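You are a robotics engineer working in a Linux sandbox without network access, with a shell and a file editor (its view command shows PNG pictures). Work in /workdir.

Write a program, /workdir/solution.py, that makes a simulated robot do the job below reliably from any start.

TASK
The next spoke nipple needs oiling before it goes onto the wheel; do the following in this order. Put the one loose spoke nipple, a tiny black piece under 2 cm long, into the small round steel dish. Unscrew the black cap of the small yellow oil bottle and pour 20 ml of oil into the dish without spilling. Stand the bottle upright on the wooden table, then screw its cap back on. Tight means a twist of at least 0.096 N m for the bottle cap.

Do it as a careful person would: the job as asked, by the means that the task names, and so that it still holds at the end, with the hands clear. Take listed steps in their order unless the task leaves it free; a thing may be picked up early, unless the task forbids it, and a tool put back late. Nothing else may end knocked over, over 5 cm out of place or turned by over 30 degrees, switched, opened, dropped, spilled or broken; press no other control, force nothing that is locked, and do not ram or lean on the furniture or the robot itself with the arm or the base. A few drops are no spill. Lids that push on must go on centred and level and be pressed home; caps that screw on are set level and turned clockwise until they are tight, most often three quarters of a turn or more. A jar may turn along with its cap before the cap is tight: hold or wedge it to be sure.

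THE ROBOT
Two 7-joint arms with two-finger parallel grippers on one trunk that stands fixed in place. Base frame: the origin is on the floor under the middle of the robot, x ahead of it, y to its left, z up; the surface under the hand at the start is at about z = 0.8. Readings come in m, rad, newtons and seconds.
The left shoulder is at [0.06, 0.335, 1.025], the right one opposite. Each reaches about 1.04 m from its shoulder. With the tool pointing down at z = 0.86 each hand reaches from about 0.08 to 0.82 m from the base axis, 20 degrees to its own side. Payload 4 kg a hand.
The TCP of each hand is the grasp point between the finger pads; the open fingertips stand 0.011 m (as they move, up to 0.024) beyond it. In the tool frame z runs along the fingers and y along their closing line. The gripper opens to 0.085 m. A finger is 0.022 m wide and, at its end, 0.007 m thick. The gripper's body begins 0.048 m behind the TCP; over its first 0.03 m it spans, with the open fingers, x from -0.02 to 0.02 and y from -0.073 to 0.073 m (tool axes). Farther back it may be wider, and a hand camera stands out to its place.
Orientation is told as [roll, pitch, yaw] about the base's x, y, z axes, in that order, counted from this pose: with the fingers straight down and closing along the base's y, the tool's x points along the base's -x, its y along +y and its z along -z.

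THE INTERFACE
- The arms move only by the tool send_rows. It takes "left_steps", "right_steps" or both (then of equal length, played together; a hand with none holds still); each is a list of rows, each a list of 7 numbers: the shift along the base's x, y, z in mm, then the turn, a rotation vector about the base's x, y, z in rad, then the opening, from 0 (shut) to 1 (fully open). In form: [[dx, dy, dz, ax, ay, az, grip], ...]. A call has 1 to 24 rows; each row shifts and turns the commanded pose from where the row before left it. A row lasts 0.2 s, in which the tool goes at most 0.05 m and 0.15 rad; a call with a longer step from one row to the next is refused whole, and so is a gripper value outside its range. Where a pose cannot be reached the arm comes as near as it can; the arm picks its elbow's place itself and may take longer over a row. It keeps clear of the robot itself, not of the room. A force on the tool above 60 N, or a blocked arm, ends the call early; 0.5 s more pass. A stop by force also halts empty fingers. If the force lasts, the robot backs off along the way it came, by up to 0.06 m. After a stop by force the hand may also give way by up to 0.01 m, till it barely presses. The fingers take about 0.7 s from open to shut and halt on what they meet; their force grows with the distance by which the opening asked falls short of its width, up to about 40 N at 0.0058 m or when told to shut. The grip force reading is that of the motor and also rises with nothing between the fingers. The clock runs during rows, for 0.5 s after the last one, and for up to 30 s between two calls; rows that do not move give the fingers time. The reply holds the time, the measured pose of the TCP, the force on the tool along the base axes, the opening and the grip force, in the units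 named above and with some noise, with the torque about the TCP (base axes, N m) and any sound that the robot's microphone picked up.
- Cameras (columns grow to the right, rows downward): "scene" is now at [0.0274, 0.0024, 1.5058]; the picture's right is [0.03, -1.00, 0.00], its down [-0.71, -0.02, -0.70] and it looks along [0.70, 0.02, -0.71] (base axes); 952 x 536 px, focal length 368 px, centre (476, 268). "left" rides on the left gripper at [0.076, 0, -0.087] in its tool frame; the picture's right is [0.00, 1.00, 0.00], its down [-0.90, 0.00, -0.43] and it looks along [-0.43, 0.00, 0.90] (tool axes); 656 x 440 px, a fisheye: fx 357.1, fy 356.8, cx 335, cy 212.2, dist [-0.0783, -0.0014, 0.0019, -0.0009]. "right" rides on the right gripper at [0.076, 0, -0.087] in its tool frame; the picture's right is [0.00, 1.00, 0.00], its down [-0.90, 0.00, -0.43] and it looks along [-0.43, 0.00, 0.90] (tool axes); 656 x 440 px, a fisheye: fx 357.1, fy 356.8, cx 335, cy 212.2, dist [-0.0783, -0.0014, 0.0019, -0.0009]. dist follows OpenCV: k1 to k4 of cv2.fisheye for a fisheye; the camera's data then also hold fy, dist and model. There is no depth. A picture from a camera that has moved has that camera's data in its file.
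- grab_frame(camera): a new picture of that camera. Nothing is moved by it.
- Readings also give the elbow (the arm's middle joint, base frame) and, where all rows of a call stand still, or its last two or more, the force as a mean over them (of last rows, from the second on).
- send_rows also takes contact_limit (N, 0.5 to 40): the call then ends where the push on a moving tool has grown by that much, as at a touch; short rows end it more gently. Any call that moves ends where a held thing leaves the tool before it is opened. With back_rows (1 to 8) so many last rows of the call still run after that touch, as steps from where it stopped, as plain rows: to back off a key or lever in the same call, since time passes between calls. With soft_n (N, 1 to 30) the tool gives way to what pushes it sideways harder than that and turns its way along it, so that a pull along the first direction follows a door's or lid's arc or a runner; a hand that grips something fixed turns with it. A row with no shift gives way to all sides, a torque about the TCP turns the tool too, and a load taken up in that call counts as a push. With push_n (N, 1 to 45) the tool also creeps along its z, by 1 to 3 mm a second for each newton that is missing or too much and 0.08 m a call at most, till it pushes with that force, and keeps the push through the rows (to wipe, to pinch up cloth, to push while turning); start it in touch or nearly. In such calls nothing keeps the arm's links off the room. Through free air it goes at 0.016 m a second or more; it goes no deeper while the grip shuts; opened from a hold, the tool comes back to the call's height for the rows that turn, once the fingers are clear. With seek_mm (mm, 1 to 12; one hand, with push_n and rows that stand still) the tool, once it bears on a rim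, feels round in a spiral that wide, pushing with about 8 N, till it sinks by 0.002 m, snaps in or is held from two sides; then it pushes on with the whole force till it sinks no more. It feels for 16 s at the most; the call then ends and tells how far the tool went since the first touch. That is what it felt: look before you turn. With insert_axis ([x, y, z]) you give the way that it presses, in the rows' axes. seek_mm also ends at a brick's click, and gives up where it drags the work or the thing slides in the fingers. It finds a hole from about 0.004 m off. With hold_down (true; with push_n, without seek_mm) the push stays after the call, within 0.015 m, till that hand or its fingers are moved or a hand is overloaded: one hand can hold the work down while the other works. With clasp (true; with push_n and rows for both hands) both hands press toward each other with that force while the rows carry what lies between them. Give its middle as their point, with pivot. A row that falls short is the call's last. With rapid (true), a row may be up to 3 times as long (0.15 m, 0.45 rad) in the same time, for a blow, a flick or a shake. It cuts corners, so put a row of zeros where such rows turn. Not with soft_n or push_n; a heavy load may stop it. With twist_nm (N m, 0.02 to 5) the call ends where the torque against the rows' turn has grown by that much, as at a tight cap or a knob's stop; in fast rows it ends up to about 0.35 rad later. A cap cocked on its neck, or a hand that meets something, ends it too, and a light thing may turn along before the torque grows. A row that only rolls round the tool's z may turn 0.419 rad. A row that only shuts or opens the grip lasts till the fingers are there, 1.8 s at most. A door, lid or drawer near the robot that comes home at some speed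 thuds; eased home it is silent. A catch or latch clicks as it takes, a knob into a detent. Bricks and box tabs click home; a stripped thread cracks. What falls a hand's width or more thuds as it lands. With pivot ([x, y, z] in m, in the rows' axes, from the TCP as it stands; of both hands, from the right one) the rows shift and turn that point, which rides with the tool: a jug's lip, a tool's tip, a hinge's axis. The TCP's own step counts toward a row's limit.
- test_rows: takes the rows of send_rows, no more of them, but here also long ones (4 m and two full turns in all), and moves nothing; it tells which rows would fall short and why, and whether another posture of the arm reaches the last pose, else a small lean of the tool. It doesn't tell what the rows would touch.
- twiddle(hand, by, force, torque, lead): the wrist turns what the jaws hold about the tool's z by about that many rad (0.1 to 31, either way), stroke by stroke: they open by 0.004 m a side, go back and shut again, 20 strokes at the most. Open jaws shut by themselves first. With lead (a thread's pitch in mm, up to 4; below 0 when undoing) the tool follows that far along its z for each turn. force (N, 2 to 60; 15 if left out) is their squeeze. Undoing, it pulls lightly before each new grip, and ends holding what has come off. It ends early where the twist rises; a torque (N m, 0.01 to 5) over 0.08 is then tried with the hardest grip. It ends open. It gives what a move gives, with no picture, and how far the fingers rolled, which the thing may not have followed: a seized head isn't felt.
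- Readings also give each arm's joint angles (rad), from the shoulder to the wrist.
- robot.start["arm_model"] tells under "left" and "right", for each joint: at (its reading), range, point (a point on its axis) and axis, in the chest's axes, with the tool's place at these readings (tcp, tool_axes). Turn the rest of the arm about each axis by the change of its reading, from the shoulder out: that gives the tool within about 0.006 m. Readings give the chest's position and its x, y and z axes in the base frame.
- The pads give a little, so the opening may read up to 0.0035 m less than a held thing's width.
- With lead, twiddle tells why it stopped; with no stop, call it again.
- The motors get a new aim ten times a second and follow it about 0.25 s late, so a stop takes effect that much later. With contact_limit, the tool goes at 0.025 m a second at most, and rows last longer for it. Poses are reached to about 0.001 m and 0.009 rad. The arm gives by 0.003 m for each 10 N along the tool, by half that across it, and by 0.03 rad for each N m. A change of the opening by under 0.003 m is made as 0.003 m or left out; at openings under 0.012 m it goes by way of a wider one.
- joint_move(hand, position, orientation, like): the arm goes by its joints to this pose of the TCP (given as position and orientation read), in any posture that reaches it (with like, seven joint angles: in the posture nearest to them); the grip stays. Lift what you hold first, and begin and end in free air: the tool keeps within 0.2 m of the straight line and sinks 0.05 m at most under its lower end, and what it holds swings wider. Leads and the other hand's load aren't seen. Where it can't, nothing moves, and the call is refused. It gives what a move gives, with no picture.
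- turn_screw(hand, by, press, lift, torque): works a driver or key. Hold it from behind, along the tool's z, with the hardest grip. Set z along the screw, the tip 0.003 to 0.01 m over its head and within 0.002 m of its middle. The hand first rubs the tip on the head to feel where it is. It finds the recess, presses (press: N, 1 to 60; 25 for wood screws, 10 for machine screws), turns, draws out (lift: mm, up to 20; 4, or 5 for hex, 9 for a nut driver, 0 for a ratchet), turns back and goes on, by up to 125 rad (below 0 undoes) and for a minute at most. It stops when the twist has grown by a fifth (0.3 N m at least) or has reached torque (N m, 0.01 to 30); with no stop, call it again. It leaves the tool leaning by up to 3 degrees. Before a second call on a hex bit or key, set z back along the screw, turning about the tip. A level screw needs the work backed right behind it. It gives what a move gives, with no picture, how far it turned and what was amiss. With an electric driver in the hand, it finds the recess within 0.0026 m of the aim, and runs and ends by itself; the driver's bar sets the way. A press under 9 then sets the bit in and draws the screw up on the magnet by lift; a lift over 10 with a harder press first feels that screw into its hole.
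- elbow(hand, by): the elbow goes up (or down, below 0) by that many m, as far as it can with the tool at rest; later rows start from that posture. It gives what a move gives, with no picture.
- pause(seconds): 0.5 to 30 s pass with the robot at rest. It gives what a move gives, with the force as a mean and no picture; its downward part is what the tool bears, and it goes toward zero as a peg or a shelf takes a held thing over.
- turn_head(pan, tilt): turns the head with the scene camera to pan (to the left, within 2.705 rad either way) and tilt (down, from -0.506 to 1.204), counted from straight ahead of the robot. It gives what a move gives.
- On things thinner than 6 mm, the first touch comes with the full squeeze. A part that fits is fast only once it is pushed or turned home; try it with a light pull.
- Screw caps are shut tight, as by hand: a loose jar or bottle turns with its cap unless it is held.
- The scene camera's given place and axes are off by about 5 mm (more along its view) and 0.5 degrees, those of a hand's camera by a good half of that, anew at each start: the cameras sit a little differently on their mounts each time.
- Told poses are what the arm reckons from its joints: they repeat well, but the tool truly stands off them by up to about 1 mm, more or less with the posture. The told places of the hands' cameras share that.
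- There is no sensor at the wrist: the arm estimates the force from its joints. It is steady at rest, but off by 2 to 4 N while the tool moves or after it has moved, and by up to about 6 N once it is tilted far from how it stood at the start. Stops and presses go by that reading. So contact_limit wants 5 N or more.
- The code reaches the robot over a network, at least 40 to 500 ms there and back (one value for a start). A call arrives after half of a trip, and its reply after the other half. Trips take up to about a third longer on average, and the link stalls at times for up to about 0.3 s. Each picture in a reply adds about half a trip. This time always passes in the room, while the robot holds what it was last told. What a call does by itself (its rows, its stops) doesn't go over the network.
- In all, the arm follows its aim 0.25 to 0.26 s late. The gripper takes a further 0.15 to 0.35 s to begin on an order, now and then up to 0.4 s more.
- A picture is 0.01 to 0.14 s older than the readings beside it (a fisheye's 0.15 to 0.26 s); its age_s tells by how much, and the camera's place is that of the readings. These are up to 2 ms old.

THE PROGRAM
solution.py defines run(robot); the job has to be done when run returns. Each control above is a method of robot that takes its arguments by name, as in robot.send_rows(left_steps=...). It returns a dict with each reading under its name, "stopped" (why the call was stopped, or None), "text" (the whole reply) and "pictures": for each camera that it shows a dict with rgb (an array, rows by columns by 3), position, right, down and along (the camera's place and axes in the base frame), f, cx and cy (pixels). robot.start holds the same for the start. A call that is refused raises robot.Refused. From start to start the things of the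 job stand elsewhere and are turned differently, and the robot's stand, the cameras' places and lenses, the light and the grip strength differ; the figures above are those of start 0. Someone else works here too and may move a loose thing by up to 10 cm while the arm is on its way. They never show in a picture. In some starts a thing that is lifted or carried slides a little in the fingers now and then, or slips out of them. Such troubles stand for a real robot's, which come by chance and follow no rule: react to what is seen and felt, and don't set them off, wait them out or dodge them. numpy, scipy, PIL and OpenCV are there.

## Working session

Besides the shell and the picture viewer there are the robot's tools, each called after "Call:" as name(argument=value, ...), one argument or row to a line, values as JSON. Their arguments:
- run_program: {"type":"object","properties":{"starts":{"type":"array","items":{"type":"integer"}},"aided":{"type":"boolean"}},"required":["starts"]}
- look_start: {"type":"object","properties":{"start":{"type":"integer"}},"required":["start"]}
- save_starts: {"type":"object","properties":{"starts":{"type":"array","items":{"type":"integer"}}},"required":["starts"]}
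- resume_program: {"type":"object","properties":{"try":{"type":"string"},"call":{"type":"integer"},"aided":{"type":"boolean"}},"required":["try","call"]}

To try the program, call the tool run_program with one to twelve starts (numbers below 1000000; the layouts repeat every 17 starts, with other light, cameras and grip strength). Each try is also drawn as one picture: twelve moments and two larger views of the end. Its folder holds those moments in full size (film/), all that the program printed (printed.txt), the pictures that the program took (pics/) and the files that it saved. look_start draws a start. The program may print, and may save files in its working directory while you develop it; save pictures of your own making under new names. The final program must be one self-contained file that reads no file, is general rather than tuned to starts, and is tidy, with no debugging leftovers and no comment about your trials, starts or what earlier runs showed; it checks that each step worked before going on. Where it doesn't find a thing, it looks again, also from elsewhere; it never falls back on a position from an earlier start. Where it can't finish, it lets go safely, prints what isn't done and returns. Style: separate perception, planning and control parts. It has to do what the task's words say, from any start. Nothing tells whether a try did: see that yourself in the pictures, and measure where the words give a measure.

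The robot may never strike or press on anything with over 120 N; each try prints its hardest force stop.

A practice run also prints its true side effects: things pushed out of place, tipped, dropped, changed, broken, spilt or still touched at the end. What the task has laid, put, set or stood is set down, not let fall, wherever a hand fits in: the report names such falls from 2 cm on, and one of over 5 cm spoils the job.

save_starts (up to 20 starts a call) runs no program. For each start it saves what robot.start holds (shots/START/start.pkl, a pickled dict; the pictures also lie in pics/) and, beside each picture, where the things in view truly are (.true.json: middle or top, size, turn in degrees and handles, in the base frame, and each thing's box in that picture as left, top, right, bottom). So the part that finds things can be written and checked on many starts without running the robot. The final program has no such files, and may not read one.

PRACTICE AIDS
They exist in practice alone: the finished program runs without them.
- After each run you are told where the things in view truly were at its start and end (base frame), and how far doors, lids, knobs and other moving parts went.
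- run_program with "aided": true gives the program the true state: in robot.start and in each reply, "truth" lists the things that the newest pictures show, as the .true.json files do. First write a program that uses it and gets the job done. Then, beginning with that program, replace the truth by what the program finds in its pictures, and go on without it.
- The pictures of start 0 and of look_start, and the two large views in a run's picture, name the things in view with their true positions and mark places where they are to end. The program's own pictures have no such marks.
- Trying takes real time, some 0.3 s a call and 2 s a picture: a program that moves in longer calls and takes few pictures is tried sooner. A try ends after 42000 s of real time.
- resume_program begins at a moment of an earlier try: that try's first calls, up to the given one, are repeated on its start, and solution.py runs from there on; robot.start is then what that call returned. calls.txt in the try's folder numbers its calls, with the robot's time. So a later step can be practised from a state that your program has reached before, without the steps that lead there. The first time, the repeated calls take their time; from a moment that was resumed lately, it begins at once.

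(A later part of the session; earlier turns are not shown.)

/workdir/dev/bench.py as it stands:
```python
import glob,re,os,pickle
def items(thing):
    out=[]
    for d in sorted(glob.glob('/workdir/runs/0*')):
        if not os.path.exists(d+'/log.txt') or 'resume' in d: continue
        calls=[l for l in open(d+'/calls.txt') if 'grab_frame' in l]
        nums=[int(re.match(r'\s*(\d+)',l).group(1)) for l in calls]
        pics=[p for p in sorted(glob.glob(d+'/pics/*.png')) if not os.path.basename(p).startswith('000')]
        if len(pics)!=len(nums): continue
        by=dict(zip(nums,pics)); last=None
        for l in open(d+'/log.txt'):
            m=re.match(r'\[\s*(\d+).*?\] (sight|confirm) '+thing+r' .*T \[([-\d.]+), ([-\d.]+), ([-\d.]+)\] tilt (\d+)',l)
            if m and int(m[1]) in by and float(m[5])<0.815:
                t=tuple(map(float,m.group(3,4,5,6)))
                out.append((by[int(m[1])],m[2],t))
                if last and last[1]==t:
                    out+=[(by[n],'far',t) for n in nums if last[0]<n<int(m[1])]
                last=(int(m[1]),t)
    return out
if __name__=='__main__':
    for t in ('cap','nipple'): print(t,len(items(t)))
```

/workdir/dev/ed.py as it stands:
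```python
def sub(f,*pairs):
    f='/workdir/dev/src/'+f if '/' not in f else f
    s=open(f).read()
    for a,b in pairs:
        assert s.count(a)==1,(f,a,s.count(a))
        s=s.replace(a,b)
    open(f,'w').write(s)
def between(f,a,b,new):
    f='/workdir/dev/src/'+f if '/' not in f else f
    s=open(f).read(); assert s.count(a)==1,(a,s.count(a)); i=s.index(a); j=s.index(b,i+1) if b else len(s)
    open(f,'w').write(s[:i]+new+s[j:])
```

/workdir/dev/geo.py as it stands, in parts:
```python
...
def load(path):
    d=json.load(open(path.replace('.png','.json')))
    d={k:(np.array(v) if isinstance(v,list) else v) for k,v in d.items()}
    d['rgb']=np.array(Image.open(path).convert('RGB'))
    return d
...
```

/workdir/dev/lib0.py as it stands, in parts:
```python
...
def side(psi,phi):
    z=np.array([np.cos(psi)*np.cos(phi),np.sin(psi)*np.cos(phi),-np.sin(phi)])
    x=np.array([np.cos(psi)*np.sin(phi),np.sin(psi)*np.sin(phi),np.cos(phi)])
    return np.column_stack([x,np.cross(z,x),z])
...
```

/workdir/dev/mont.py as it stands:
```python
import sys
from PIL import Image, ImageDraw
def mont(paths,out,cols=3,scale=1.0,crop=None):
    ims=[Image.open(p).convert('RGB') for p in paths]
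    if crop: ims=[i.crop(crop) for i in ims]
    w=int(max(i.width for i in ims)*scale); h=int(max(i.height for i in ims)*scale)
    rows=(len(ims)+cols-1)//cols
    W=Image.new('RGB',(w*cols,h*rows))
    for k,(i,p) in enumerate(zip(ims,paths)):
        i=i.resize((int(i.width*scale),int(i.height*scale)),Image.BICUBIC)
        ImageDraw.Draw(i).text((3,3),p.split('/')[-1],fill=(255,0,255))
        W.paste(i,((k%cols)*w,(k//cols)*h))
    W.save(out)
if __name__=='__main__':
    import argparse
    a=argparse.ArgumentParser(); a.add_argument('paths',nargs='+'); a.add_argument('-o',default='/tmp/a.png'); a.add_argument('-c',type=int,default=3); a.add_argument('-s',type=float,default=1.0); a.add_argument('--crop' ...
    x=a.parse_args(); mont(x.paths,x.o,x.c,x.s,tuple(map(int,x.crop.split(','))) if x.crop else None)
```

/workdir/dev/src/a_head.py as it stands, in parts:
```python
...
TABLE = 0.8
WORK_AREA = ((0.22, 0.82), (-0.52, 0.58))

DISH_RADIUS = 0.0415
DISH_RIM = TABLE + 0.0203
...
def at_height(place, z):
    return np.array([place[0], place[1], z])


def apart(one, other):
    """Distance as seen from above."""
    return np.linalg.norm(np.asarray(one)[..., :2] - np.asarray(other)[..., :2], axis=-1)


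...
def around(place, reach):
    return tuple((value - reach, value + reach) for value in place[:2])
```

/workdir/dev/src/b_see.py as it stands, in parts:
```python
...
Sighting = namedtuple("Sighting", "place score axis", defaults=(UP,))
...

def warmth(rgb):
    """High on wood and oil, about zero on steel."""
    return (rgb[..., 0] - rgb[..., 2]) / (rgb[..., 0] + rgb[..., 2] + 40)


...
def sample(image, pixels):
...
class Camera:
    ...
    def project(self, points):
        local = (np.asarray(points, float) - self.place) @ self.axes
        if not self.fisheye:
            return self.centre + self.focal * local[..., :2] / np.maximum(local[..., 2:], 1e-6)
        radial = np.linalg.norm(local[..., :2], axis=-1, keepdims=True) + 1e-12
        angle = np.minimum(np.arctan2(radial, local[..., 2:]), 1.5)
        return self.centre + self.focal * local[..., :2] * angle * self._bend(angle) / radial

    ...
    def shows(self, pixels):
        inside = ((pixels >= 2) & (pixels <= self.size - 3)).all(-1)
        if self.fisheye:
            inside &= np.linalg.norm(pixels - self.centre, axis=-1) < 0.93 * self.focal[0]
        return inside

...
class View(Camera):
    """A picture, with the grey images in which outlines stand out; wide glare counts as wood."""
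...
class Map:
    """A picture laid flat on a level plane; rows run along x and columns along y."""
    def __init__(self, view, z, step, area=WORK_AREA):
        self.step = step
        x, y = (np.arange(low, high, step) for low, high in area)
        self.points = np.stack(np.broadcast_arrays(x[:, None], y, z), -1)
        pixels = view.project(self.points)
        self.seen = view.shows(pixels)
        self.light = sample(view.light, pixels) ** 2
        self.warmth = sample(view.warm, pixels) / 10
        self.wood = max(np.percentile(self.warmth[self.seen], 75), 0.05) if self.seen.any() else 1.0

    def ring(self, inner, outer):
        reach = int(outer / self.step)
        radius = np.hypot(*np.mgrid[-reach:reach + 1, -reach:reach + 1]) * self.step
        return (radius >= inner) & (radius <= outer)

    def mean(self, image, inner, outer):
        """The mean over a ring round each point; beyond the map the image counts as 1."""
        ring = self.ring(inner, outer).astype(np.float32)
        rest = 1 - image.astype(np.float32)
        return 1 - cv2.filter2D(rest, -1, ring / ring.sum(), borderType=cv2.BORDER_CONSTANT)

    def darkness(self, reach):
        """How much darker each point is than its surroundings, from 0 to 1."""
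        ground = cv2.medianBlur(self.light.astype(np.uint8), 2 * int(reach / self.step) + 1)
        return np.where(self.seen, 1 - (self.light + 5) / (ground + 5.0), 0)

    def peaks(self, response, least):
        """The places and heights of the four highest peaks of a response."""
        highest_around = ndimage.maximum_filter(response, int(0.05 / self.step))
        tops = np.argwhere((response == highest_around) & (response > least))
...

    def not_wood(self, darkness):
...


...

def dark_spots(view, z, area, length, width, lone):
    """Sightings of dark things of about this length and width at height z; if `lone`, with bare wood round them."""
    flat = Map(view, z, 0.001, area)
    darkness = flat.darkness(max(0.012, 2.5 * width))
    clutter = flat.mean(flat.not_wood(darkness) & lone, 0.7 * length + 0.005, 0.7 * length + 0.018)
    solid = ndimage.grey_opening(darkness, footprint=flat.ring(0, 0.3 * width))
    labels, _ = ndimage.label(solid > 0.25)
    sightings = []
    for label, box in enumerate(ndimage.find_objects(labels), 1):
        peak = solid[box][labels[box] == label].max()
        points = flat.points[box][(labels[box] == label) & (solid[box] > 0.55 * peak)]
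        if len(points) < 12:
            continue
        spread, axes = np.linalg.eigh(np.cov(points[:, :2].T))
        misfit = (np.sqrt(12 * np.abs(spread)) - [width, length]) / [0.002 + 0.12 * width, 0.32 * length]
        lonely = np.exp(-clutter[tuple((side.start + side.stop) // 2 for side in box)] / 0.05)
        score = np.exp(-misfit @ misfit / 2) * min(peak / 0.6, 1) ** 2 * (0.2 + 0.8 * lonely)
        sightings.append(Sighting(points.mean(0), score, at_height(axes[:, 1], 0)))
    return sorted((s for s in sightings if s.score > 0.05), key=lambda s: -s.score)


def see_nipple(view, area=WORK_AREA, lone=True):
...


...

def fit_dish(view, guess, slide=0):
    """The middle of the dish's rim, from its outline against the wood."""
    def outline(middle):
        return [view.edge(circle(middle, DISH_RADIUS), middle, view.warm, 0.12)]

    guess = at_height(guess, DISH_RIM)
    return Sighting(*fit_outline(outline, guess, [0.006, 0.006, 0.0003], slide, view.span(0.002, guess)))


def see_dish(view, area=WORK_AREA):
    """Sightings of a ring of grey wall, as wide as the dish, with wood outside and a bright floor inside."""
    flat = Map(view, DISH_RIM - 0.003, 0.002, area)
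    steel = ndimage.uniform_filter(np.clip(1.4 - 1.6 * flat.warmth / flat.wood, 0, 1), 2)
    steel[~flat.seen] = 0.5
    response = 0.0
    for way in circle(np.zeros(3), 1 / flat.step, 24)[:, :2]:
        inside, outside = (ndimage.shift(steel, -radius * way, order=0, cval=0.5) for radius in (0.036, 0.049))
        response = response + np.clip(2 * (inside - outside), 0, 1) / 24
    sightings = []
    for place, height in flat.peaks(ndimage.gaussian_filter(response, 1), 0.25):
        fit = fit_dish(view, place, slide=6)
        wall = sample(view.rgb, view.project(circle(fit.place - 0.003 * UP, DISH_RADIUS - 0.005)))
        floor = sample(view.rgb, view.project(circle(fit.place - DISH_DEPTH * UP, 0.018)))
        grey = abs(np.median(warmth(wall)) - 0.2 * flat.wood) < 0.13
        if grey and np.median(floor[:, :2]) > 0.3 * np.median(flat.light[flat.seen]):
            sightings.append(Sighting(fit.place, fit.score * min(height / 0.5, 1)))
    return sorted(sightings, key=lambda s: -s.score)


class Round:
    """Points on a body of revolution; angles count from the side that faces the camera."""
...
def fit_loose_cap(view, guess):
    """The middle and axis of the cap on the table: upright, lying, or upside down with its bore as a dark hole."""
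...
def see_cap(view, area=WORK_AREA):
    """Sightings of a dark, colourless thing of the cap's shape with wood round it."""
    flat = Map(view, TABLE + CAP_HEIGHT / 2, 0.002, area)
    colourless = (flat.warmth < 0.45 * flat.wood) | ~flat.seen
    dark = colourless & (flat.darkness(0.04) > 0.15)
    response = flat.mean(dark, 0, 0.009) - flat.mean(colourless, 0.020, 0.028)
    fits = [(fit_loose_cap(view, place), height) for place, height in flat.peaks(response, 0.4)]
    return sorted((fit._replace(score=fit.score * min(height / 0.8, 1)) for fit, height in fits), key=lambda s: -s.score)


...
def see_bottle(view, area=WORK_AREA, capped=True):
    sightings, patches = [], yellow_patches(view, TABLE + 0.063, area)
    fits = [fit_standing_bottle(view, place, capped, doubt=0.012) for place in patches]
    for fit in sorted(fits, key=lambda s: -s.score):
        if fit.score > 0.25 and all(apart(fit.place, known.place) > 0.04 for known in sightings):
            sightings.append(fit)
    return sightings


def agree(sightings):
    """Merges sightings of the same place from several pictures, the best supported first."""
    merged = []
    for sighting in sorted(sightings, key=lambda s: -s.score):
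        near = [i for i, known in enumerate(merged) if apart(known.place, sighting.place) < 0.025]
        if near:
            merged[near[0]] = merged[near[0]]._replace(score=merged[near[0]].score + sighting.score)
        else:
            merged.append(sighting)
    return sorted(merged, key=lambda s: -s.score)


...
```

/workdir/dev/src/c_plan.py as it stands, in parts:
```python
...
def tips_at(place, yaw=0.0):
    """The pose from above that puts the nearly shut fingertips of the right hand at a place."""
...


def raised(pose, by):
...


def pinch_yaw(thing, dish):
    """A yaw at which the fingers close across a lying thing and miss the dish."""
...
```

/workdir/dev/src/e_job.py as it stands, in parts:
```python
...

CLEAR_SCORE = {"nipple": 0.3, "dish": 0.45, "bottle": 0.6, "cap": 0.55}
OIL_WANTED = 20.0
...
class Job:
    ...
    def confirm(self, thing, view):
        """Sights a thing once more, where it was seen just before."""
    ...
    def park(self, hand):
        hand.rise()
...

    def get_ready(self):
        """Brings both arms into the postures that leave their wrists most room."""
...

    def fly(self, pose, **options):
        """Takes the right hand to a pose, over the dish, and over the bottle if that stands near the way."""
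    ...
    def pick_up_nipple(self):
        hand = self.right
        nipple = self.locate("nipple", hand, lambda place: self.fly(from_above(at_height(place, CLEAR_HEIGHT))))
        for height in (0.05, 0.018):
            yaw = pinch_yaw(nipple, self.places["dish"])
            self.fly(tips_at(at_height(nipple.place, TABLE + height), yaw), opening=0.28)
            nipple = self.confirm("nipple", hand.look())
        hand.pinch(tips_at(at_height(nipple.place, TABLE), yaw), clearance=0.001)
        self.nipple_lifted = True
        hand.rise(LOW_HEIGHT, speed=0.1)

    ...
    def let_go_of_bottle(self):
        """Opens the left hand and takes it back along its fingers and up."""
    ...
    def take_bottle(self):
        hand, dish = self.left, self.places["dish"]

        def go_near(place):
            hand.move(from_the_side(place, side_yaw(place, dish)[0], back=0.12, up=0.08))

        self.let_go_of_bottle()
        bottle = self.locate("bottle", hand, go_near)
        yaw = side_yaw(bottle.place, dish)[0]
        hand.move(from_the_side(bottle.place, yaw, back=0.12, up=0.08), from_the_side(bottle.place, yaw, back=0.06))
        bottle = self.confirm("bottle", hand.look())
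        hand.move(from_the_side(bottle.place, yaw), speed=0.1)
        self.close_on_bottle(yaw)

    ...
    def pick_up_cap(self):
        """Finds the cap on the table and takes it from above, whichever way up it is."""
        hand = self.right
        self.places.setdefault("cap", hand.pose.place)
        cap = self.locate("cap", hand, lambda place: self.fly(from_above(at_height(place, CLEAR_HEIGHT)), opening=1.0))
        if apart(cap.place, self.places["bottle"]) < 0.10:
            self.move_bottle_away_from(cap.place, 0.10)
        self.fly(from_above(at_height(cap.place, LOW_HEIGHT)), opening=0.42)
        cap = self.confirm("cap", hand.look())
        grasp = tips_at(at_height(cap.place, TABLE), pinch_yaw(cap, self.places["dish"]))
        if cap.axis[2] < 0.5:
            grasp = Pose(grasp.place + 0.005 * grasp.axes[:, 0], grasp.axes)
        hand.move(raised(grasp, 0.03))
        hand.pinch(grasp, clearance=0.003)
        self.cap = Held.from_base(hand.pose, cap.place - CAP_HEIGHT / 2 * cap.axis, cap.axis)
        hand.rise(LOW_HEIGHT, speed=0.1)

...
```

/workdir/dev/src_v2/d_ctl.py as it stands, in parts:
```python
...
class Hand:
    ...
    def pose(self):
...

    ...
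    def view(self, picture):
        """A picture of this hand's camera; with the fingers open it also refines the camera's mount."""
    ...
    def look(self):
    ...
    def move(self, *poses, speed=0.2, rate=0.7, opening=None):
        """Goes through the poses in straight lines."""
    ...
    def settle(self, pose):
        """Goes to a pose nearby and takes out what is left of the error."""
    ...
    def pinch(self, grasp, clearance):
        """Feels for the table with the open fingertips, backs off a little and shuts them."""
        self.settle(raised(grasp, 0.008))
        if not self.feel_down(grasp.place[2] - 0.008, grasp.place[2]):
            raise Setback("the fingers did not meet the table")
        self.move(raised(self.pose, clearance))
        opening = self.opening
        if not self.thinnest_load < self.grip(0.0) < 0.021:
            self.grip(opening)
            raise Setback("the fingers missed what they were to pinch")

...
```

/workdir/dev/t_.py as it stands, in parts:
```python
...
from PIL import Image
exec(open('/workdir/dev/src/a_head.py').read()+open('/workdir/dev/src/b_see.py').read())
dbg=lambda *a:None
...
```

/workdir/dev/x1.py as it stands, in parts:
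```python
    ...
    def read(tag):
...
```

```bash
cd /workdir/dev; cp -r src src_v3; cat > tb.py <<'E'
import sys,re
from geo import load
from bench import items
src,thing=sys.argv[1:3]
exec(open(f'{src}/a_head.py').read()+open(f'{src}/b_see.py').read())
dbg=lambda *a:None
R={}
for p,kind,t in items(thing):
    T=np.array(t[:3]); d=os.path.dirname(os.path.dirname(p)) if False else p.rsplit('/',2)[0]
    cam=p.split('_')[-1][:-4]; mount=np.zeros(6)
    for l in open(d+'/log.txt'):
        m=re.match(r'.*mount '+cam+r' \[(.*)\]',l)
        if m: mount=np.array(m[1].split(),float)/1000
    v=View(load(p),mount)
    if not v.shows(v.project(T)): vis=False
    else: vis=True
    area={'far':WORK_AREA,'sight':around(T,0.16),'confirm':around(T,0.07)}[kind]
    S=see_cap(v,area) if thing=='cap' else see_nipple(v,area,kind!='confirm')
    g=[s for s in S if apart(s.place,T)<0.015]; b=[s for s in S if apart(s.place,T)>=0.015]
    R.setdefault(kind,[]).append((p[14:],vis,g[0].score if g else 0,b[0].score if b else 0,1000*apart(g[0].place,T) if g else np.nan))
for k,r in R.items():
    g=np.array([x[2] for x in r if x[1]]); b=np.array([x[3] for x in r]); e=np.array([x[4] for x in r])
    print(k,len(r),'true',np.percentile(g,[0,5,10,25,50]).round(2),'false',np.percentile(b,[50,75,90,95,100]).round(2),'err',np.nanpercentile(e,[50,90,100]).round(1))
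    if len(sys.argv)>3:
        for x in r:
            if (x[1] and x[2]<float(sys.argv[3])) or (k!='confirm' and x[3]>0.35) or (k=='confirm' and x[4]>2): print('   ',x[0],x[1],'%.2f %.2f %.1f'%x[2:])
E
python3 - <<'E'
from ed import *
sub('b_see.py',
('''    dark = colourless & (flat.darkness(0.04) > 0.15)
    response = flat.mean(dark, 0, 0.009) - flat.mean(colourless, 0.020, 0.028)
    fits = [(fit_loose_cap(view, place), height) for place, height in flat.peaks(response, 0.4)]
    return sorted((fit._replace(score=fit.score * min(height / 0.8, 1)) for fit, height in fits), key=lambda s: -s.score)
''','''    dark = flat.darkness(0.04) > np.where(colourless, 0.15, 0.5)
    response = flat.mean(dark, 0, 0.009) - 2.5 * flat.mean(colourless, 0.020, 0.028)
    sightings = []
    for place, height in flat.peaks(response, 0.3):
        fit = fit_loose_cap(view, place)
        sightings.append(fit._replace(score=fit.score * min(height / 0.7, 1)))
    return best_first(sightings)
'''),
('''def warmth(rgb):''','''def best_first(sightings):
    return sorted(sightings, key=lambda sighting: -sighting.score)


def warmth(rgb):'''),
('''    return sorted(sightings, key=lambda s: -s.score)


class Round''','''    return best_first(sightings)


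class Round'''),
('sorted((s for s in sightings if s.score > 0.05), key=lambda s: -s.score)','best_first(sighting for sighting in sightings if sighting.score > 0.05)'),
('for fit in sorted(fits, key=lambda s: -s.score):','for fit in best_first(fits):'),
('for sighting in sorted(sightings, key=lambda s: -s.score):','for sighting in best_first(sightings):'),
('return sorted(merged, key=lambda s: -s.score)','return best_first(merged)'),
)
E
(time python3 tb.py src_v3 cap) > /tmp/o1 2>&1 & python3 tb.py src cap 0.55 > /tmp/o2; wait; cat /tmp/o1 /tmp/o2
```

```text
sight 120 true [0.   0.   0.74 0.89 0.96] false [0.39 0.42 0.48 0.51 0.53] err [1.2 1.8 7.2]
far 65 true [0. 0. 0. 0. 0.] false [0.5  0.55 0.6  0.65 0.8 ] err [ 1.6 13.4 13.8]
confirm 29 true [0.68 0.78 0.8  0.83 0.93] false [0.43 0.49 0.52 0.53 0.53] err [0.8 1.9 5.6]

real	1m46.323s
user	1m42.141s
sys	0m0.414s
sight 120 true [0.   0.44 0.78 0.92 0.97] false [0.37 0.44 0.47 0.48 0.57] err [1.2 2.  7.5]
    020_start40/pics/086_right.png True 1.00 0.45 1.5
    020_start40/pics/088_right.png True 1.00 0.36 1.7
    020_start40/pics/091_right.png True 1.00 0.38 1.7
    020_start40/pics/095_right.png True 0.97 0.36 1.5
    020_start40/pics/097_right.png True 0.98 0.38 1.8
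    020_start40/pics/101_right.png True 1.00 0.43 1.8
    020_start40/pics/103_right.png True 0.95 0.37 1.5
    020_start40/pics/105_right.png True 1.00 0.39 1.6
    020_start40/pics/107_right.png True 1.00 0.39 1.2
    020_start40/pics/109_right.png True 1.00 0.38 1.4
    020_start40/pics/112_right.png True 1.00 0.38 1.8
    020_start47/pics/084_right.png True 1.00 0.39 0.9
    020_start47/pics/086_right.png True 1.00 0.45 1.1
    020_start47/pics/088_right.png True 1.00 0.48 1.1
    020_start47/pics/091_right.png True 1.00 0.48 1.1
    020_start47/pics/093_right.png True 1.00 0.46 0.1
    020_start47/pics/095_right.png True 1.00 0.47 0.5
    020_start47/pics/098_right.png True 1.00 0.45 1.4
    020_start47/pics/103_right.png True 1.00 0.48 0.7
    020_start47/pics/105_right.png True 1.00 0.46 1.3
    020_start47/pics/107_right.png True 1.00 0.46 0.7
    020_start47/pics/109_right.png True 1.00 0.38 1.5
    021_start40/pics/083_right.png True 1.00 0.45 1.5
    021_start40/pics/105_right.png True 0.95 0.48 1.4
    021_start40/pics/164_right.png True 0.82 0.37 0.5
    021_start40/pics/195_right.png True 0.90 0.42 1.4
    021_start40/pics/202_right.png True 0.92 0.43 2.0
    021_start40/pics/209_right.png True 0.93 0.42 1.1
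    021_start40/pics/211_right.png True 0.96 0.39 1.2
    021_start40/pics/218_right.png True 0.92 0.45 1.7
    021_start40/pics/220_right.png True 0.94 0.37 1.1
    021_start40/pics/222_right.png True 0.93 0.36 1.2
    021_start40/pics/224_right.png True 0.92 0.38 1.3
    021_start40/pics/228_right.png True 0.89 0.37 1.1
    021_start40/pics/235_right.png True 0.92 0.42 1.6
    021_start40/pics/237_right.png True 0.86 0.37 1.2
    021_start40/pics/239_right.png True 0.93 0.38 1.1
    021_start40/pics/246_right.png True 0.78 0.45 1.4
    021_start40/pics/251_right.png True 0.83 0.44 1.7
    021_start40/pics/253_right.png True 0.52 0.00 1.3
    021_start40/pics/255_right.png True 0.97 0.37 1.0
    021_start40/pics/262_right.png True 0.97 0.45 1.3
    021_start40/pics/264_right.png True 0.93 0.36 1.3
    021_start40/pics/266_right.png True 0.97 0.37 1.0
    021_start47/pics/075_right.png True 1.00 0.42 0.8
    021_start47/pics/078_right.png True 1.00 0.47 1.0
    021_start47/pics/092_right.png True 1.00 0.47 0.5
    021_start47/pics/094_right.png True 0.85 0.53 0.2
    021_start47/pics/105_right.png True 1.00 0.43 0.9
    021_start47/pics/108_right.png True 1.00 0.47 0.9
    022_start31/pics/114_right.png True 0.82 0.45 0.5
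    022_start31/pics/132_right.png True 1.00 0.47 1.2
    022_start40/pics/081_right.png True 0.94 0.45 1.7
    022_start40/pics/101_right.png True 0.95 0.45 1.7
    022_start40/pics/122_right.png True 1.00 0.43 1.3
    022_start40/pics/164_right.png True 0.96 0.42 2.2
    022_start40/pics/205_right.png True 1.00 0.45 1.7
    022_start47/pics/172_right.png True 0.92 0.42 0.6
    024_start66/pics/100_right.png True 1.00 0.43 1.1
    026_start71/pics/123_right.png True 0.00 0.00 nan
    026_start71/pics/137_right.png True 0.99 0.57 7.5
    026_start71/pics/164_right.png True 0.00 0.00 nan
    026_start71/pics/178_right.png True 0.00 0.00 nan
    026_start71/pics/194_right.png True 0.00 0.00 nan
    026_start71/pics/208_right.png True 0.00 0.00 nan
    026_start72/pics/119_right.png True 1.00 0.48 1.1
    026_start72/pics/139_right.png True 1.00 0.47 2.4
    026_start72/pics/159_right.png True 1.00 0.45 0.4
    026_start72/pics/178_right.png True 1.00 0.43 0.8
    026_start76/pics/121_right.png True 0.78 0.50 0.8
    026_start76/pics/142_right.png True 1.00 0.42 6.1
    026_start76/pics/162_right.png True 0.98 0.43 0.7
    026_start76/pics/182_right.png True 0.97 0.42 0.7
    026_start77/pics/145_right.png True 1.00 0.42 2.0
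    026_start77/pics/188_right.png True 0.95 0.43 0.9
far 65 true [0.   0.   0.   0.85 0.87] false [0.46 0.55 0.62 0.68 1.  ] err [ 8.5 14.7 14.8]
    020_start40/pics/083_right.png True 1.00 0.42 2.1
    020_start40/pics/084_scene.png True 1.00 0.48 13.1
    020_start47/pics/081_right.png True 1.00 0.37 1.0
    020_start47/pics/082_scene.png True 1.00 0.53 4.7
    021_start40/pics/101_left.png False 0.00 0.47 nan
    021_start40/pics/103_scene.png True 1.00 0.62 9.0
    021_start40/pics/113_left.png True 0.00 0.40 nan
    021_start40/pics/119_left.png False 0.00 0.42 nan
    021_start40/pics/123_left.png False 0.00 0.50 nan
    021_start40/pics/127_left.png False 0.00 0.47 nan
    021_start40/pics/191_left.png False 0.00 0.45 nan
    021_start40/pics/192_right.png True 0.83 0.68 1.3
    021_start40/pics/193_scene.png True 0.93 0.67 12.2
    021_start40/pics/199_right.png True 0.86 0.44 1.3
    021_start40/pics/200_scene.png True 0.98 0.57 12.2
    021_start40/pics/207_scene.png True 0.98 0.57 12.1
    021_start40/pics/247_left.png False 0.00 0.46 nan
    021_start40/pics/248_right.png True 0.81 0.73 1.4
    021_start40/pics/249_scene.png True 0.97 0.72 12.3
    026_start71/pics/124_left.png False 0.00 0.40 nan
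    026_start71/pics/125_right.png True 0.00 0.43 nan
    026_start71/pics/126_scene.png True 0.87 0.52 14.7
    026_start71/pics/133_scene.png True 0.85 0.59 14.7
    026_start71/pics/139_right.png True 0.86 0.45 7.8
    026_start71/pics/141_scene.png True 0.85 0.60 14.8
    026_start71/pics/147_right.png False 0.00 0.47 nan
    026_start71/pics/155_right.png False 0.00 0.48 nan
    026_start71/pics/156_scene.png True 0.87 0.39 14.7
    026_start71/pics/165_left.png False 0.00 0.62 nan
    026_start71/pics/166_right.png True 0.00 0.42 nan
    026_start71/pics/167_scene.png True 0.83 0.55 13.2
    026_start71/pics/174_scene.png True 0.85 0.57 14.7
    026_start71/pics/179_left.png False 0.00 0.62 nan
    026_start71/pics/180_right.png True 0.00 0.42 nan
    026_start71/pics/181_scene.png True 0.85 0.55 14.7
    026_start71/pics/187_right.png True 0.96 0.46 8.1
    026_start71/pics/188_scene.png True 0.85 0.60 14.7
    026_start71/pics/195_left.png False 0.00 0.62 nan
    026_start71/pics/196_right.png True 0.00 0.42 nan
    026_start71/pics/197_scene.png True 0.87 0.52 14.7
    026_start71/pics/204_scene.png True 0.87 0.46 14.7
    026_start71/pics/209_left.png False 0.00 0.37 nan
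    026_start71/pics/210_right.png True 0.00 0.43 nan
    026_start71/pics/211_scene.png True 0.85 0.54 14.7
    026_start71/pics/218_scene.png True 0.87 0.54 14.7
    026_start76/pics/118_right.png True 0.97 0.55 1.3
    026_start76/pics/119_scene.png True 0.00 1.00 nan
    026_start77/pics/151_left.png True 0.91 0.41 1.5
    026_start77/pics/153_left.png True 0.84 0.40 0.2
    026_start77/pics/155_left.png True 0.21 0.37 13.8
    026_start77/pics/158_left.png False 0.00 0.58 nan
    026_start77/pics/163_left.png False 0.00 0.37 nan
    026_start77/pics/165_left.png False 0.00 0.36 nan
confirm 29 true [0.68 0.79 0.81 0.83 0.93] false [0.38 0.43 0.5  0.5  0.53] err [0.8 1.8 5.6]
    022_start40/pics/166_right.png True 0.92 0.44 2.1
    026_start72/pics/141_right.png True 1.00 0.40 2.2
    026_start76/pics/144_right.png True 0.99 0.38 5.6
```

```bash
cd /workdir/dev; grep -n "darkness" src/*.py | cut -c1-170; python3 - <<'E'
from ed import *
sub('b_see.py',
('''        self.warmth = sample(view.warm, pixels) / 10
''','''        self.warmth = sample(view.warm, pixels) / 10
        self.tan = np.maximum(sample(view.rgb, pixels) @ [1, 0, -1], 0)
'''),
('''    def darkness(self, reach):
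        """How much darker each point is than its surroundings, from 0 to 1."""
        ground = cv2.medianBlur(self.light.astype(np.uint8), 2 * int(reach / self.step) + 1)
        return np.where(self.seen, 1 - (self.light + 5) / (ground + 5.0), 0)
''','''    def lack(self, image, reach):
        """How far each point of an image falls short of its surroundings, from 0 to 1."""
        ground = cv2.medianBlur(image.astype(np.uint8), 2 * int(reach / self.step) + 1)
        return np.where(self.seen, (ground - image) / (ground + 5.0), 0)

    def darkness(self, reach):
        return self.lack(self.light, reach)
'''))
between('b_see.py','def dark_spots','def fit_dish','''def nipple_spots(flat, contrast, lone):
    """Sightings of spots of the nipple's size in a map; if `lone`, with bare wood round them."""
    darkness = flat.darkness(0.0125)
    clutter = flat.mean(flat.not_wood(darkness) & lone, NIPPLE_SIZE[1], NIPPLE_SIZE[1] + 0.013)
    solid = ndimage.grey_opening(np.maximum(darkness, contrast), footprint=flat.ring(0, 0.3 * NIPPLE_SIZE[0]))
    labels, _ = ndimage.label(solid > 0.25)
    sightings = []
    for label, box in enumerate(ndimage.find_objects(labels), 1):
        spot = labels[box] == label
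        points = flat.points[box][spot & (solid[box] > 0.55 * solid[box][spot].max())]
        if len(points) < 12:
            continue
        spread, axes = np.linalg.eigh(np.cov(points[:, :2].T))
        misfit = (np.sqrt(12 * np.abs(spread)) - NIPPLE_SIZE) / [0.0026, 0.0053]
        black = min(np.percentile(darkness[box][spot], 85) / 0.6, 1)
        lonely = np.exp(-clutter[tuple((side.start + side.stop) // 2 for side in box)] / 0.05)
        score = np.exp(-misfit @ misfit / 2) * max(black, 0) ** 2 * (0.2 + 0.8 * lonely)
        sightings.append(Sighting(points.mean(0), score, at_height(axes[:, 1], 0)))
    return best_first(sighting for sighting in sightings if sighting.score > 0.05)


def see_nipple(view, area=WORK_AREA, lone=True):
    """Sightings of the nipple on the table; where it glints, it still lacks the wood's colour."""
    flat = Map(view, TABLE + 0.003, 0.001, area)
    return nipple_spots(flat, 0.8 * flat.lack(flat.tan, 0.0125), lone)


def shows_nipple_in_dish(view, rim):
    spots = nipple_spots(Map(view, rim[2] - 0.01, 0.001, around(rim, 0.06)), 0, lone=False)
    dbg("in dish", spots[:3]) #DBG
    return any(apart(spot.place, rim) < 0.032 and spot.score > 0.2 for spot in spots)


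''')
sub('a_head.py',('DISH_RADIUS = 0.0415','NIPPLE_SIZE = (0.005, 0.0165)\n\nDISH_RADIUS = 0.0415'))
E
(python3 tb.py src_v3 nipple) > /tmp/o1 2>&1 & python3 tb.py src nipple 0.55 > /tmp/o2; wait; cat /tmp/o1 /tmp/o2
```

```text
src/b_see.py:177:    def darkness(self, reach):
src/b_see.py:188:    def not_wood(self, darkness):
src/b_see.py:189:        return (darkness > 0.2) | (self.warmth < 0.45 * self.wood) | ~self.seen
src/b_see.py:220:    darkness = flat.darkness(max(0.012, 2.5 * width))
src/b_see.py:221:    clutter = flat.mean(flat.not_wood(darkness) & lone, 0.7 * length + 0.005, 0.7 * length + 0.018)
src/b_see.py:222:    solid = ndimage.grey_opening(darkness, footprint=flat.ring(0, 0.3 * width))
src/b_see.py:415:    dark = flat.darkness(0.04) > np.where(colourless, 0.15, 0.5)
src/b_see.py:469:    free = flat.mean(flat.not_wood(flat.darkness(0.015)), 0, 0.04) < 0.01
sight 97 true [0.06 0.55 0.64 0.75 0.93] false [0.1  0.17 0.19 0.2  0.2 ] err [1.1 2.3 5.7]
confirm 168 true [0.12 0.75 0.83 0.91 0.93] false [0.24 0.3  0.36 0.41 0.68] err [0.7 1.7 7. ]
far 28 true [0.   0.   0.   0.51 0.64] false [0.16 0.24 0.53 0.82 0.82] err [ 1.9 14.9 15. ]
sight 97 true [0.19 0.6  0.65 0.76 0.93] false [0.13 0.17 0.19 0.2  0.2 ] err [1.1 2.3 3.7]
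    010_start0/pics/034_right.png True 0.19 0.13 2.2
    011_start16/pics/009_right.png True 0.53 0.18 1.5
    016_start56/pics/011_right.png True 0.55 0.18 1.6
confirm 168 true [0.12 0.83 0.86 0.9  0.93] false [0.19 0.29 0.4  0.46 0.88] err [0.7 1.6 7. ]
    017_start59/pics/010_right.png True 0.54 0.57 2.0
    019_start58/pics/008_right.png True 0.98 0.22 2.2
    026_start72/pics/034_right.png True 0.91 0.29 2.4
    026_start72/pics/037_right.png True 0.76 0.78 3.9
    026_start73/pics/028_right.png True 0.66 0.29 3.4
    026_start73/pics/040_right.png True 0.75 0.30 2.8
    026_start73/pics/047_right.png True 0.75 0.23 2.7
    026_start73/pics/050_right.png True 0.13 0.41 7.0
    026_start73/pics/057_right.png True 0.80 0.30 2.5
    026_start73/pics/059_right.png True 0.12 0.37 5.7
    026_start76/pics/029_right.png True 0.98 0.09 4.6
    026_start76/pics/032_right.png True 0.89 0.29 3.8
    026_start81/pics/030_right.png True 0.93 0.09 2.0
far 28 true [0.   0.   0.   0.61 0.73] false [0.16 0.28 0.53 0.82 0.82] err [ 1.9 14.9 15. ]
    011_start16/pics/005_left.png True 0.00 0.07 nan
    016_start56/pics/007_right.png True 0.55 0.10 1.7
    016_start56/pics/014_scene.png True 0.00 0.82 nan
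    016_start56/pics/032_scene.png True 0.00 0.82 nan
    016_start56/pics/045_scene.png True 0.00 0.82 nan
    026_start73/pics/036_scene.png True 0.30 0.15 7.3
    026_start73/pics/043_right.png True 0.79 0.39 1.0
    026_start73/pics/052_right.png True 0.72 0.41 1.0
```

```bash
cd /workdir/dev; rm -rf /tmp/sa /tmp/sb; cp -r src /tmp/sa; cp -r src /tmp/sb; sed -i 's/0.8 \* flat.lack(flat.tan/flat.lack(flat.tan/; s/> 0.55 \* solid/> 0.45 * solid/' /tmp/sa/b_see.py;  sed -i 's/0.8 \* flat.lack(flat.tan/flat.lack(flat.tan/; s/> 0.55 \* solid/> 0.4 * solid/' /tmp/sb/b_see.py; (python3 tb.py /tmp/sa nipple 0.55) > /tmp/o1 2>&1 & python3 tb.py /tmp/sb nipple 0.55 > /tmp/o2; wait; cat /tmp/o1 /tmp/o2
```

```text
sight 97 true [0.2  0.68 0.77 0.95 0.97] false [0.12 0.17 0.19 0.2  0.22] err [1.  1.9 2.8]
    010_start0/pics/034_right.png True 0.20 0.10 1.8
confirm 168 true [0.25 0.85 0.87 0.9  0.93] false [0.16 0.28 0.38 0.43 0.88] err [0.7 1.5 4.6]
    017_start59/pics/010_right.png True 0.25 0.28 2.4
    026_start72/pics/034_right.png True 0.99 0.11 2.1
    026_start72/pics/037_right.png True 0.99 0.72 2.1
    026_start73/pics/028_right.png True 0.82 0.24 3.0
    026_start73/pics/040_right.png True 0.85 0.28 2.1
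    026_start73/pics/050_right.png True 0.99 0.35 2.1
    026_start73/pics/059_right.png True 0.85 0.27 2.5
    026_start76/pics/029_right.png True 1.00 0.09 4.6
    026_start76/pics/032_right.png True 0.81 0.28 3.9
far 28 true [0.   0.35 0.66 0.76 0.78] false [0.16 0.21 0.28 0.34 0.38] err [ 2.5 14.5 14.5]
    011_start16/pics/005_left.png True 0.00 0.07 nan
    026_start73/pics/035_right.png True 0.89 0.38 0.8
    026_start73/pics/036_scene.png True 0.29 0.19 7.2
sight 97 true [0.2  0.83 0.88 0.97 0.99] false [0.13 0.17 0.19 0.2  0.22] err [0.9 1.8 2.8]
    010_start0/pics/034_right.png True 0.20 0.09 1.9
confirm 168 true [0.25 0.86 0.87 0.89 0.94] false [0.17 0.29 0.38 0.43 0.88] err [0.7 1.4 4.1]
    017_start59/pics/010_right.png True 0.25 0.28 2.4
    026_start72/pics/034_right.png True 0.98 0.11 2.4
    026_start72/pics/037_right.png True 1.00 0.72 2.1
    026_start73/pics/028_right.png True 0.97 0.22 2.1
    026_start73/pics/050_right.png True 0.99 0.34 2.1
    026_start76/pics/029_right.png True 0.96 0.09 4.1
    026_start76/pics/032_right.png True 0.82 0.28 3.8
far 28 true [0.   0.35 0.67 0.73 0.8 ] false [0.16 0.21 0.28 0.34 0.37] err [ 2.5 14.8 14.8]
    011_start16/pics/005_left.png True 0.00 0.07 nan
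    026_start73/pics/035_right.png True 0.94 0.37 0.4
    026_start73/pics/036_scene.png True 0.29 0.19 7.2
```

```bash
cd /workdir/dev; cp /tmp/sb/b_see.py src/b_see.py; python3 mont.py ../runs/017_start59/pics/010_right.png ../runs/026_start76/pics/032_right.png ../runs/026_start72/pics/037_right.png --crop 234,150,434,330 -s 3; python3 tdet.py | cut -c1-150
```

```text
 0 q 0.82 1.00 | n 69/17 50/ 8 52/13 OK | d 75/ 0 73/ 0 63/18 OK | b 94/ 0 60/ 0 93/26 OK 1.3s
 1 q 0.95 1.00 | n 90/19 73/10 85/17 OK | d 98/22 75/20 86/31 OK | b 100/ 0 84/ 0 85/36 OK 1.3s
 2 q 0.80 1.00 | n 54/10 97/14 93/17 OK | d 82/25 69/24 84/24 OK | b 85/ 0 78/ 0 90/48 OK 1.2s
 3 q 0.84 0.93 | n 46/ 9 78/14 70/18 OK | d 58/17 71/26 75/19 OK | b 95/ 0 71/ 0 88/ 0 OK 1.1s
 4 q 0.85 1.00 | n 78/23 99/13 78/19 OK | d 87/26 72/ 0 74/ 0 OK | b 100/ 0 100/ 0 99/ 0 OK 1.2s
 5 q 0.90 1.00 | n 71/12 86/13 69/24 OK | d 80/25 71/29 80/31 OK | b 100/ 0 77/ 0 73/28 OK 1.3s
 6 q 0.90 1.00 | n 90/21 94/16 69/20 OK | d 86/24 65/ 0 71/27 OK | b 93/ 0 80/ 0 100/ 0 OK 1.2s
 7 q 0.92 1.00 | n 63/ 7 90/12 79/19 OK | d 65/20 74/10 86/25 OK | b 100/ 0 82/ 0 96/36 OK 1.2s
 8 q 0.92 0.94 | n 64/14 81/10 59/ 9 OK | d 68/27 66/ 0 93/ 0 OK | b 100/ 0 100/ 0 100/ 0 OK 1.3s
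 9 q 0.90 1.00 | n 88/15 97/13 56/22 OK | d 77/17 83/21 82/29 OK | b 94/ 0 84/ 0 72/35 OK 1.3s
10 q 0.92 1.00 | n 86/11 98/16 75/ 9 OK | d 85/11 69/11 93/30 OK | b 100/ 0 94/ 0 100/28 OK 1.2s
11 q 0.96 1.00 | n 88/14 97/19 82/13 OK | d 81/21 99/14 82/ 0 OK | b 99/ 0 83/ 0 100/ 0 OK 1.1s
12 q 0.82 1.00 | n 29/ 7 71/16 36/13 OK | d 82/20 80/30 84/25 OK | b 94/ 0 71/ 0 88/27 OK 1.2s
13 q 0.72 1.00 | n 82/17 68/15 94/12 OK | d 95/20 72/27 77/24 OK | b 100/ 0 76/ 0 100/ 0 OK 1.2s
14 q 0.74 0.94 | n 55/14 99/16 80/19 OK | d 81/24 75/15 77/36 OK | b 100/ 0 81/ 0 95/ 0 OK 1.1s
15 q 0.94 1.00 | n 92/10 92/11 53/ 8 OK | d 73/20 58/36 76/14 OK | b 100/ 0 84/ 0 100/36 OK 1.3s
16 q 0.76 1.00 | n 41/ 7 56/19 82/15 OK | d 82/24 80/25 82/ 0 OK | b 71/ 0 96/ 0 77/ 0 OK 1.3s
17 q 0.89 0.92 | n 64/16 92/18 58/26 OK | d 75/22 82/28 79/45 OK | b 98/ 0 70/ 0 88/29 OK 1.3s
18 q 0.94 1.00 | n 69/15 86/11 86/35 OK | d 87/25 64/30 92/17 OK | b 87/ 0 80/ 0 73/26 OK 1.3s
19 q 0.93 1.00 | n 83/18 96/16 74/24 OK | d 95/24 64/ 0 78/30 OK | b 87/ 0 76/ 0 80/32 OK 1.3s
20 q 0.81 1.00 | n 72/17 96/16 90/23 OK | d 75/21 76/26 78/24 OK | b 100/ 0 66/ 0 80/ 0 OK 1.2s
21 q 0.96 1.00 | n 84/16 68/18 92/18 OK | d 77/23 82/23 57/28 OK | b 100/ 0 100/ 0 96/ 0 OK 1.1s
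22 q 0.96 1.00 | n 63/18 98/19 87/22 OK | d 84/23 87/19 81/26 OK | b 96/ 0 69/ 0 81/35 OK 1.4s
23 q 0.82 1.00 | n 42/15 91/16 79/12 OK | d 87/22 93/14 59/33 OK | b 96/ 0 88/ 0 81/29 OK 1.1s
24 q 0.95 1.00 | n 56/ 8 97/18 80/17 OK | d 79/15 88/33 96/28 OK | b 100/ 0 84/ 0 78/31 OK 1.4s
25 q 0.79 1.00 | n 54/ 0 87/15 87/20 OK | d 65/24 85/ 0 100/ 0 OK | b 97/ 0 99/ 0 100/29 OK 1.2s
26 q 0.94 1.00 | n 87/12 89/12 90/22 OK | d 86/ 0 88/23 81/36 OK | b 94/ 0 73/ 0 63/26 OK 1.2s
27 q 0.95 1.00 | n 60/ 9 97/12 55/30 OK | d 85/21 70/33 87/27 OK | b 100/ 0 83/ 0 100/ 0 OK 1.2s
28 q 0.85 0.95 | n 87/23 84/20 89/21 OK | d 97/21 50/35 87/25 OK | b 100/ 0 25/ 0 91/ 0 OK 1.2s
29 q 0.96 0.95 | n 28/15 56/14 24/13 OK | d 80/16 85/ 0 85/20 OK | b 97/ 0 80/ 0 90/33 OK 1.3s
30 q 0.75 1.00 | n 29/ 9 92/16  0/98 ** | d 73/12 84/16  0/84 OK | b 100/ 0 95/ 0  0/97 OK 1.2s
31 q 0.70 0.89 | n  0/15 69/13 74/16 OK | d 78/24 64/26 100/20 OK | b  0/ 0 85/ 0 97/29 OK 1.3s
32 q 1.00 1.00 | n 88/14 86/12 59/20 OK | d 81/27 72/ 0 77/17 OK | b 100/ 0 80/ 0 100/34 OK 1.3s
33 q 0.93 1.00 | n 63/11 89/17 86/18 OK | d 84/24 92/23 85/ 0 OK | b 100/ 0 92/ 0 93/25 OK 1.2s
34 q 0.94 1.00 | n 64/13 54/10 79/12 OK | d 64/27 77/ 0 84/33 OK | b 97/ 0 73/ 0 79/31 OK 1.4s
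35 q 0.95 1.00 | n 80/24 99/12 81/13 OK | d 96/27 70/19 92/35 OK | b 94/ 0 84/26 95/ 0 OK 1.3s
36 q 0.91 1.00 | n 59/ 8 93/16 80/19 OK | d 81/22 75/ 0 80/22 OK | b 98/ 0 80/ 0 84/26 OK 1.2s
41 q 0.87 1.00 | n 77/10 99/18  0/48 OK | d 82/ 0 83/33 87/28 OK | b 100/ 0 91/ 0 76/34 OK 1.3s
n [1.9 3.6 8.9]
d [2.5 4.1 7.2]
b [1.9 3.6 8.1]
```

View /tmp/a.png

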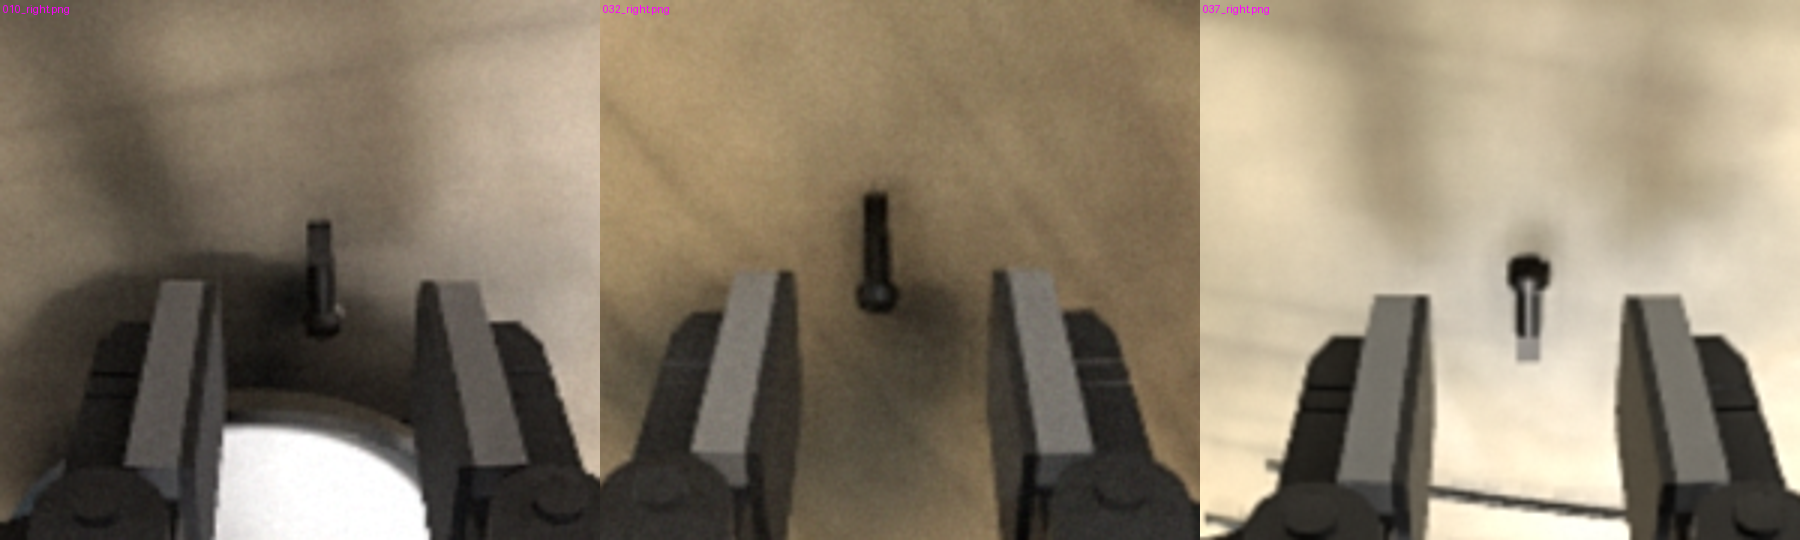

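```bash
cd /workdir/dev; python3 - <<'E'
from ed import *
between('b_see.py','def nipple_spots','def see_nipple','''def nipple_likeness(points):
    """A sighting that tells how well a patch of map points has the nipple's length and width."""
    spread, axes = np.linalg.eigh(np.cov(points[:, :2].T, bias=True))
    misfit = (np.sqrt(12 * np.abs(spread)) - NIPPLE_SIZE) / [0.0026, 0.0053]
    return Sighting(points.mean(0), np.exp(-misfit @ misfit / 2), at_height(axes[:, 1], 0))


def nipple_spots(flat, contrast, lone):
    """Sightings of dark spots like the nipple in a map; if `lone`, with bare wood round them."""
    darkness = flat.darkness(0.0125)
    clutter = flat.mean(flat.not_wood(darkness) & lone, NIPPLE_SIZE[1], NIPPLE_SIZE[1] + 0.013)
    solid = ndimage.grey_opening(np.maximum(darkness, contrast), footprint=flat.ring(0, 0.3 * NIPPLE_SIZE[0]))
    labels, _ = ndimage.label(solid > 0.25)
    sightings = []
    for label, box in enumerate(ndimage.find_objects(labels), 1):
        spot = labels[box] == label
        points, strength = flat.points[box][spot], solid[box][spot]
        if len(points) < 12:
            continue
        best = best_first(nipple_likeness(points[strength > share * strength.max()]) for share in (0.4, 0.6))[0]
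        black = np.clip(np.percentile(darkness[box][spot], 85) / 0.6, 0, 1)
        lonely = np.exp(-clutter[tuple((side.start + side.stop) // 2 for side in box)] / 0.05)
        sightings.append(best._replace(score=best.score * black ** 2 * (0.2 + 0.8 * lonely)))
    return best_first(sighting for sighting in sightings if sighting.score > 0.05)


''')
sub('e_job.py',
('''        for height in (0.05, 0.018):
            yaw = pinch_yaw(nipple, self.places["dish"])
            self.fly(tips_at(at_height(nipple.place, TABLE + height), yaw), opening=0.28)
            nipple = self.confirm("nipple", hand.look())
        hand.pinch(tips_at(at_height(nipple.place, TABLE), yaw), clearance=0.001)
''','''        self.fly(tips_at(at_height(nipple.place, TABLE + 0.05), pinch_yaw(nipple, self.places["dish"])), opening=0.28)
        nipple = self.confirm("nipple", hand.look())
        hand.pinch(tips_at(at_height(nipple.place, TABLE), pinch_yaw(nipple, self.places["dish"])), clearance=0.001)
'''),
('''        hand.move(raised(grasp, 0.03))
        hand.pinch(grasp, clearance=0.003)''','''        hand.pinch(grasp, clearance=0.003)'''),
('''        self.let_go_of_bottle()
        self.park(self.left)
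        for _ in range(4):''','''        self.places.setdefault("cap", self.right.pose.place)
        self.let_go_of_bottle()
        self.get_ready()
        for _ in range(4):'''),
('''        self.places.setdefault("cap", hand.pose.place)
''',''),
('"cap": 0.55}','"cap": 0.62}'))
sub('d_ctl.py',('''        self.settle(raised(grasp, 0.008))
''','''        self.move(raised(grasp, 0.03))
        self.settle(raised(grasp, 0.008))
'''))
E
python3 tb.py src nipple 0.55 & cat > t_.py <<'E'
import glob,re,os
from geo import load
exec(open('src/a_head.py').read()+open('src/b_see.py').read())
L=[]; dbg=lambda *a:L.append(a)
for d in sorted(glob.glob('/workdir/runs/0[12]*')):
    if not os.path.exists(d+'/log.txt'): continue
    nums=[int(l.split()[0]) for l in open(d+'/calls.txt') if 'grab_frame' in l]
    pics=[p for p in sorted(glob.glob(d+'/pics/*.png')) if not os.path.basename(p).startswith('000')]
    if len(pics)!=len(nums): continue
    by=dict(zip(nums,pics)); rim=None; mount=np.zeros(6)
    for l in open(d+'/log.txt'):
        m=re.match(r'.*mount right \[(.*)\]',l)
        if m: mount=np.array(m[1].split(),float)/1000
        m=re.match(r'.*sight dish <(\S+) (\S+) (\S+)',l)
        if m: rim=np.array(m.groups(),float)
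        m=re.match(r'\[\s*(\d+).*\] in dish (<.*?>)?',l)
        if m and rim is not None:
            ok=shows_nipple_in_dish(View(load(by[int(m[1])]),mount),rim)
            s=[q.score for q in L[-1][1] if apart(q.place,rim)<0.032]
            old=float(m[2].split()[3][1:]) if m[2] else 0
            if not s or s[0]<0.7 or old<0.5: print(by[int(m[1])][14:],ok,np.round(s,2),old)
E
python3 t_.py; wait
```

```text
sight 97 true [0.2  0.82 0.89 0.97 0.99] false [0.14 0.18 0.2  0.2  0.23] err [0.9 1.8 2.6]
    010_start0/pics/034_right.png True 0.20 0.13 1.9
confirm 168 true [0.55 0.88 0.89 0.93 0.96] false [0.2  0.32 0.4  0.46 0.86] err [0.7 1.4 4.1]
    017_start59/pics/010_right.png True 0.55 0.36 2.0
    019_start58/pics/008_right.png True 0.97 0.22 2.2
    026_start72/pics/034_right.png True 0.99 0.35 2.4
    026_start72/pics/037_right.png True 1.00 0.72 2.1
    026_start73/pics/028_right.png True 0.96 0.28 2.1
    026_start73/pics/050_right.png True 0.99 0.48 2.1
    026_start76/pics/029_right.png True 0.96 0.12 4.1
    026_start76/pics/032_right.png True 0.89 0.27 3.8
far 28 true [0.   0.35 0.66 0.82 0.86] false [0.16 0.21 0.33 0.41 0.44] err [ 2.5 14.7 14.8]
    011_start16/pics/005_left.png True 0.00 0.08 nan
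    026_start73/pics/035_right.png True 0.94 0.37 0.4
    026_start73/pics/036_scene.png True 0.29 0.19 7.2
    026_start73/pics/043_right.png True 0.80 0.43 1.1
    026_start73/pics/052_right.png True 0.82 0.44 0.8Traceback (most recent call last):
  File "/workdir/dev/t_.py", line 20, in <module>
    old=float(m[2].split()[3][1:]) if m[2] else 0
        ~~~~~^^^^^^^^^^^^^^^^^^^^^
ValueError: could not convert string to float: '0.09>'
```

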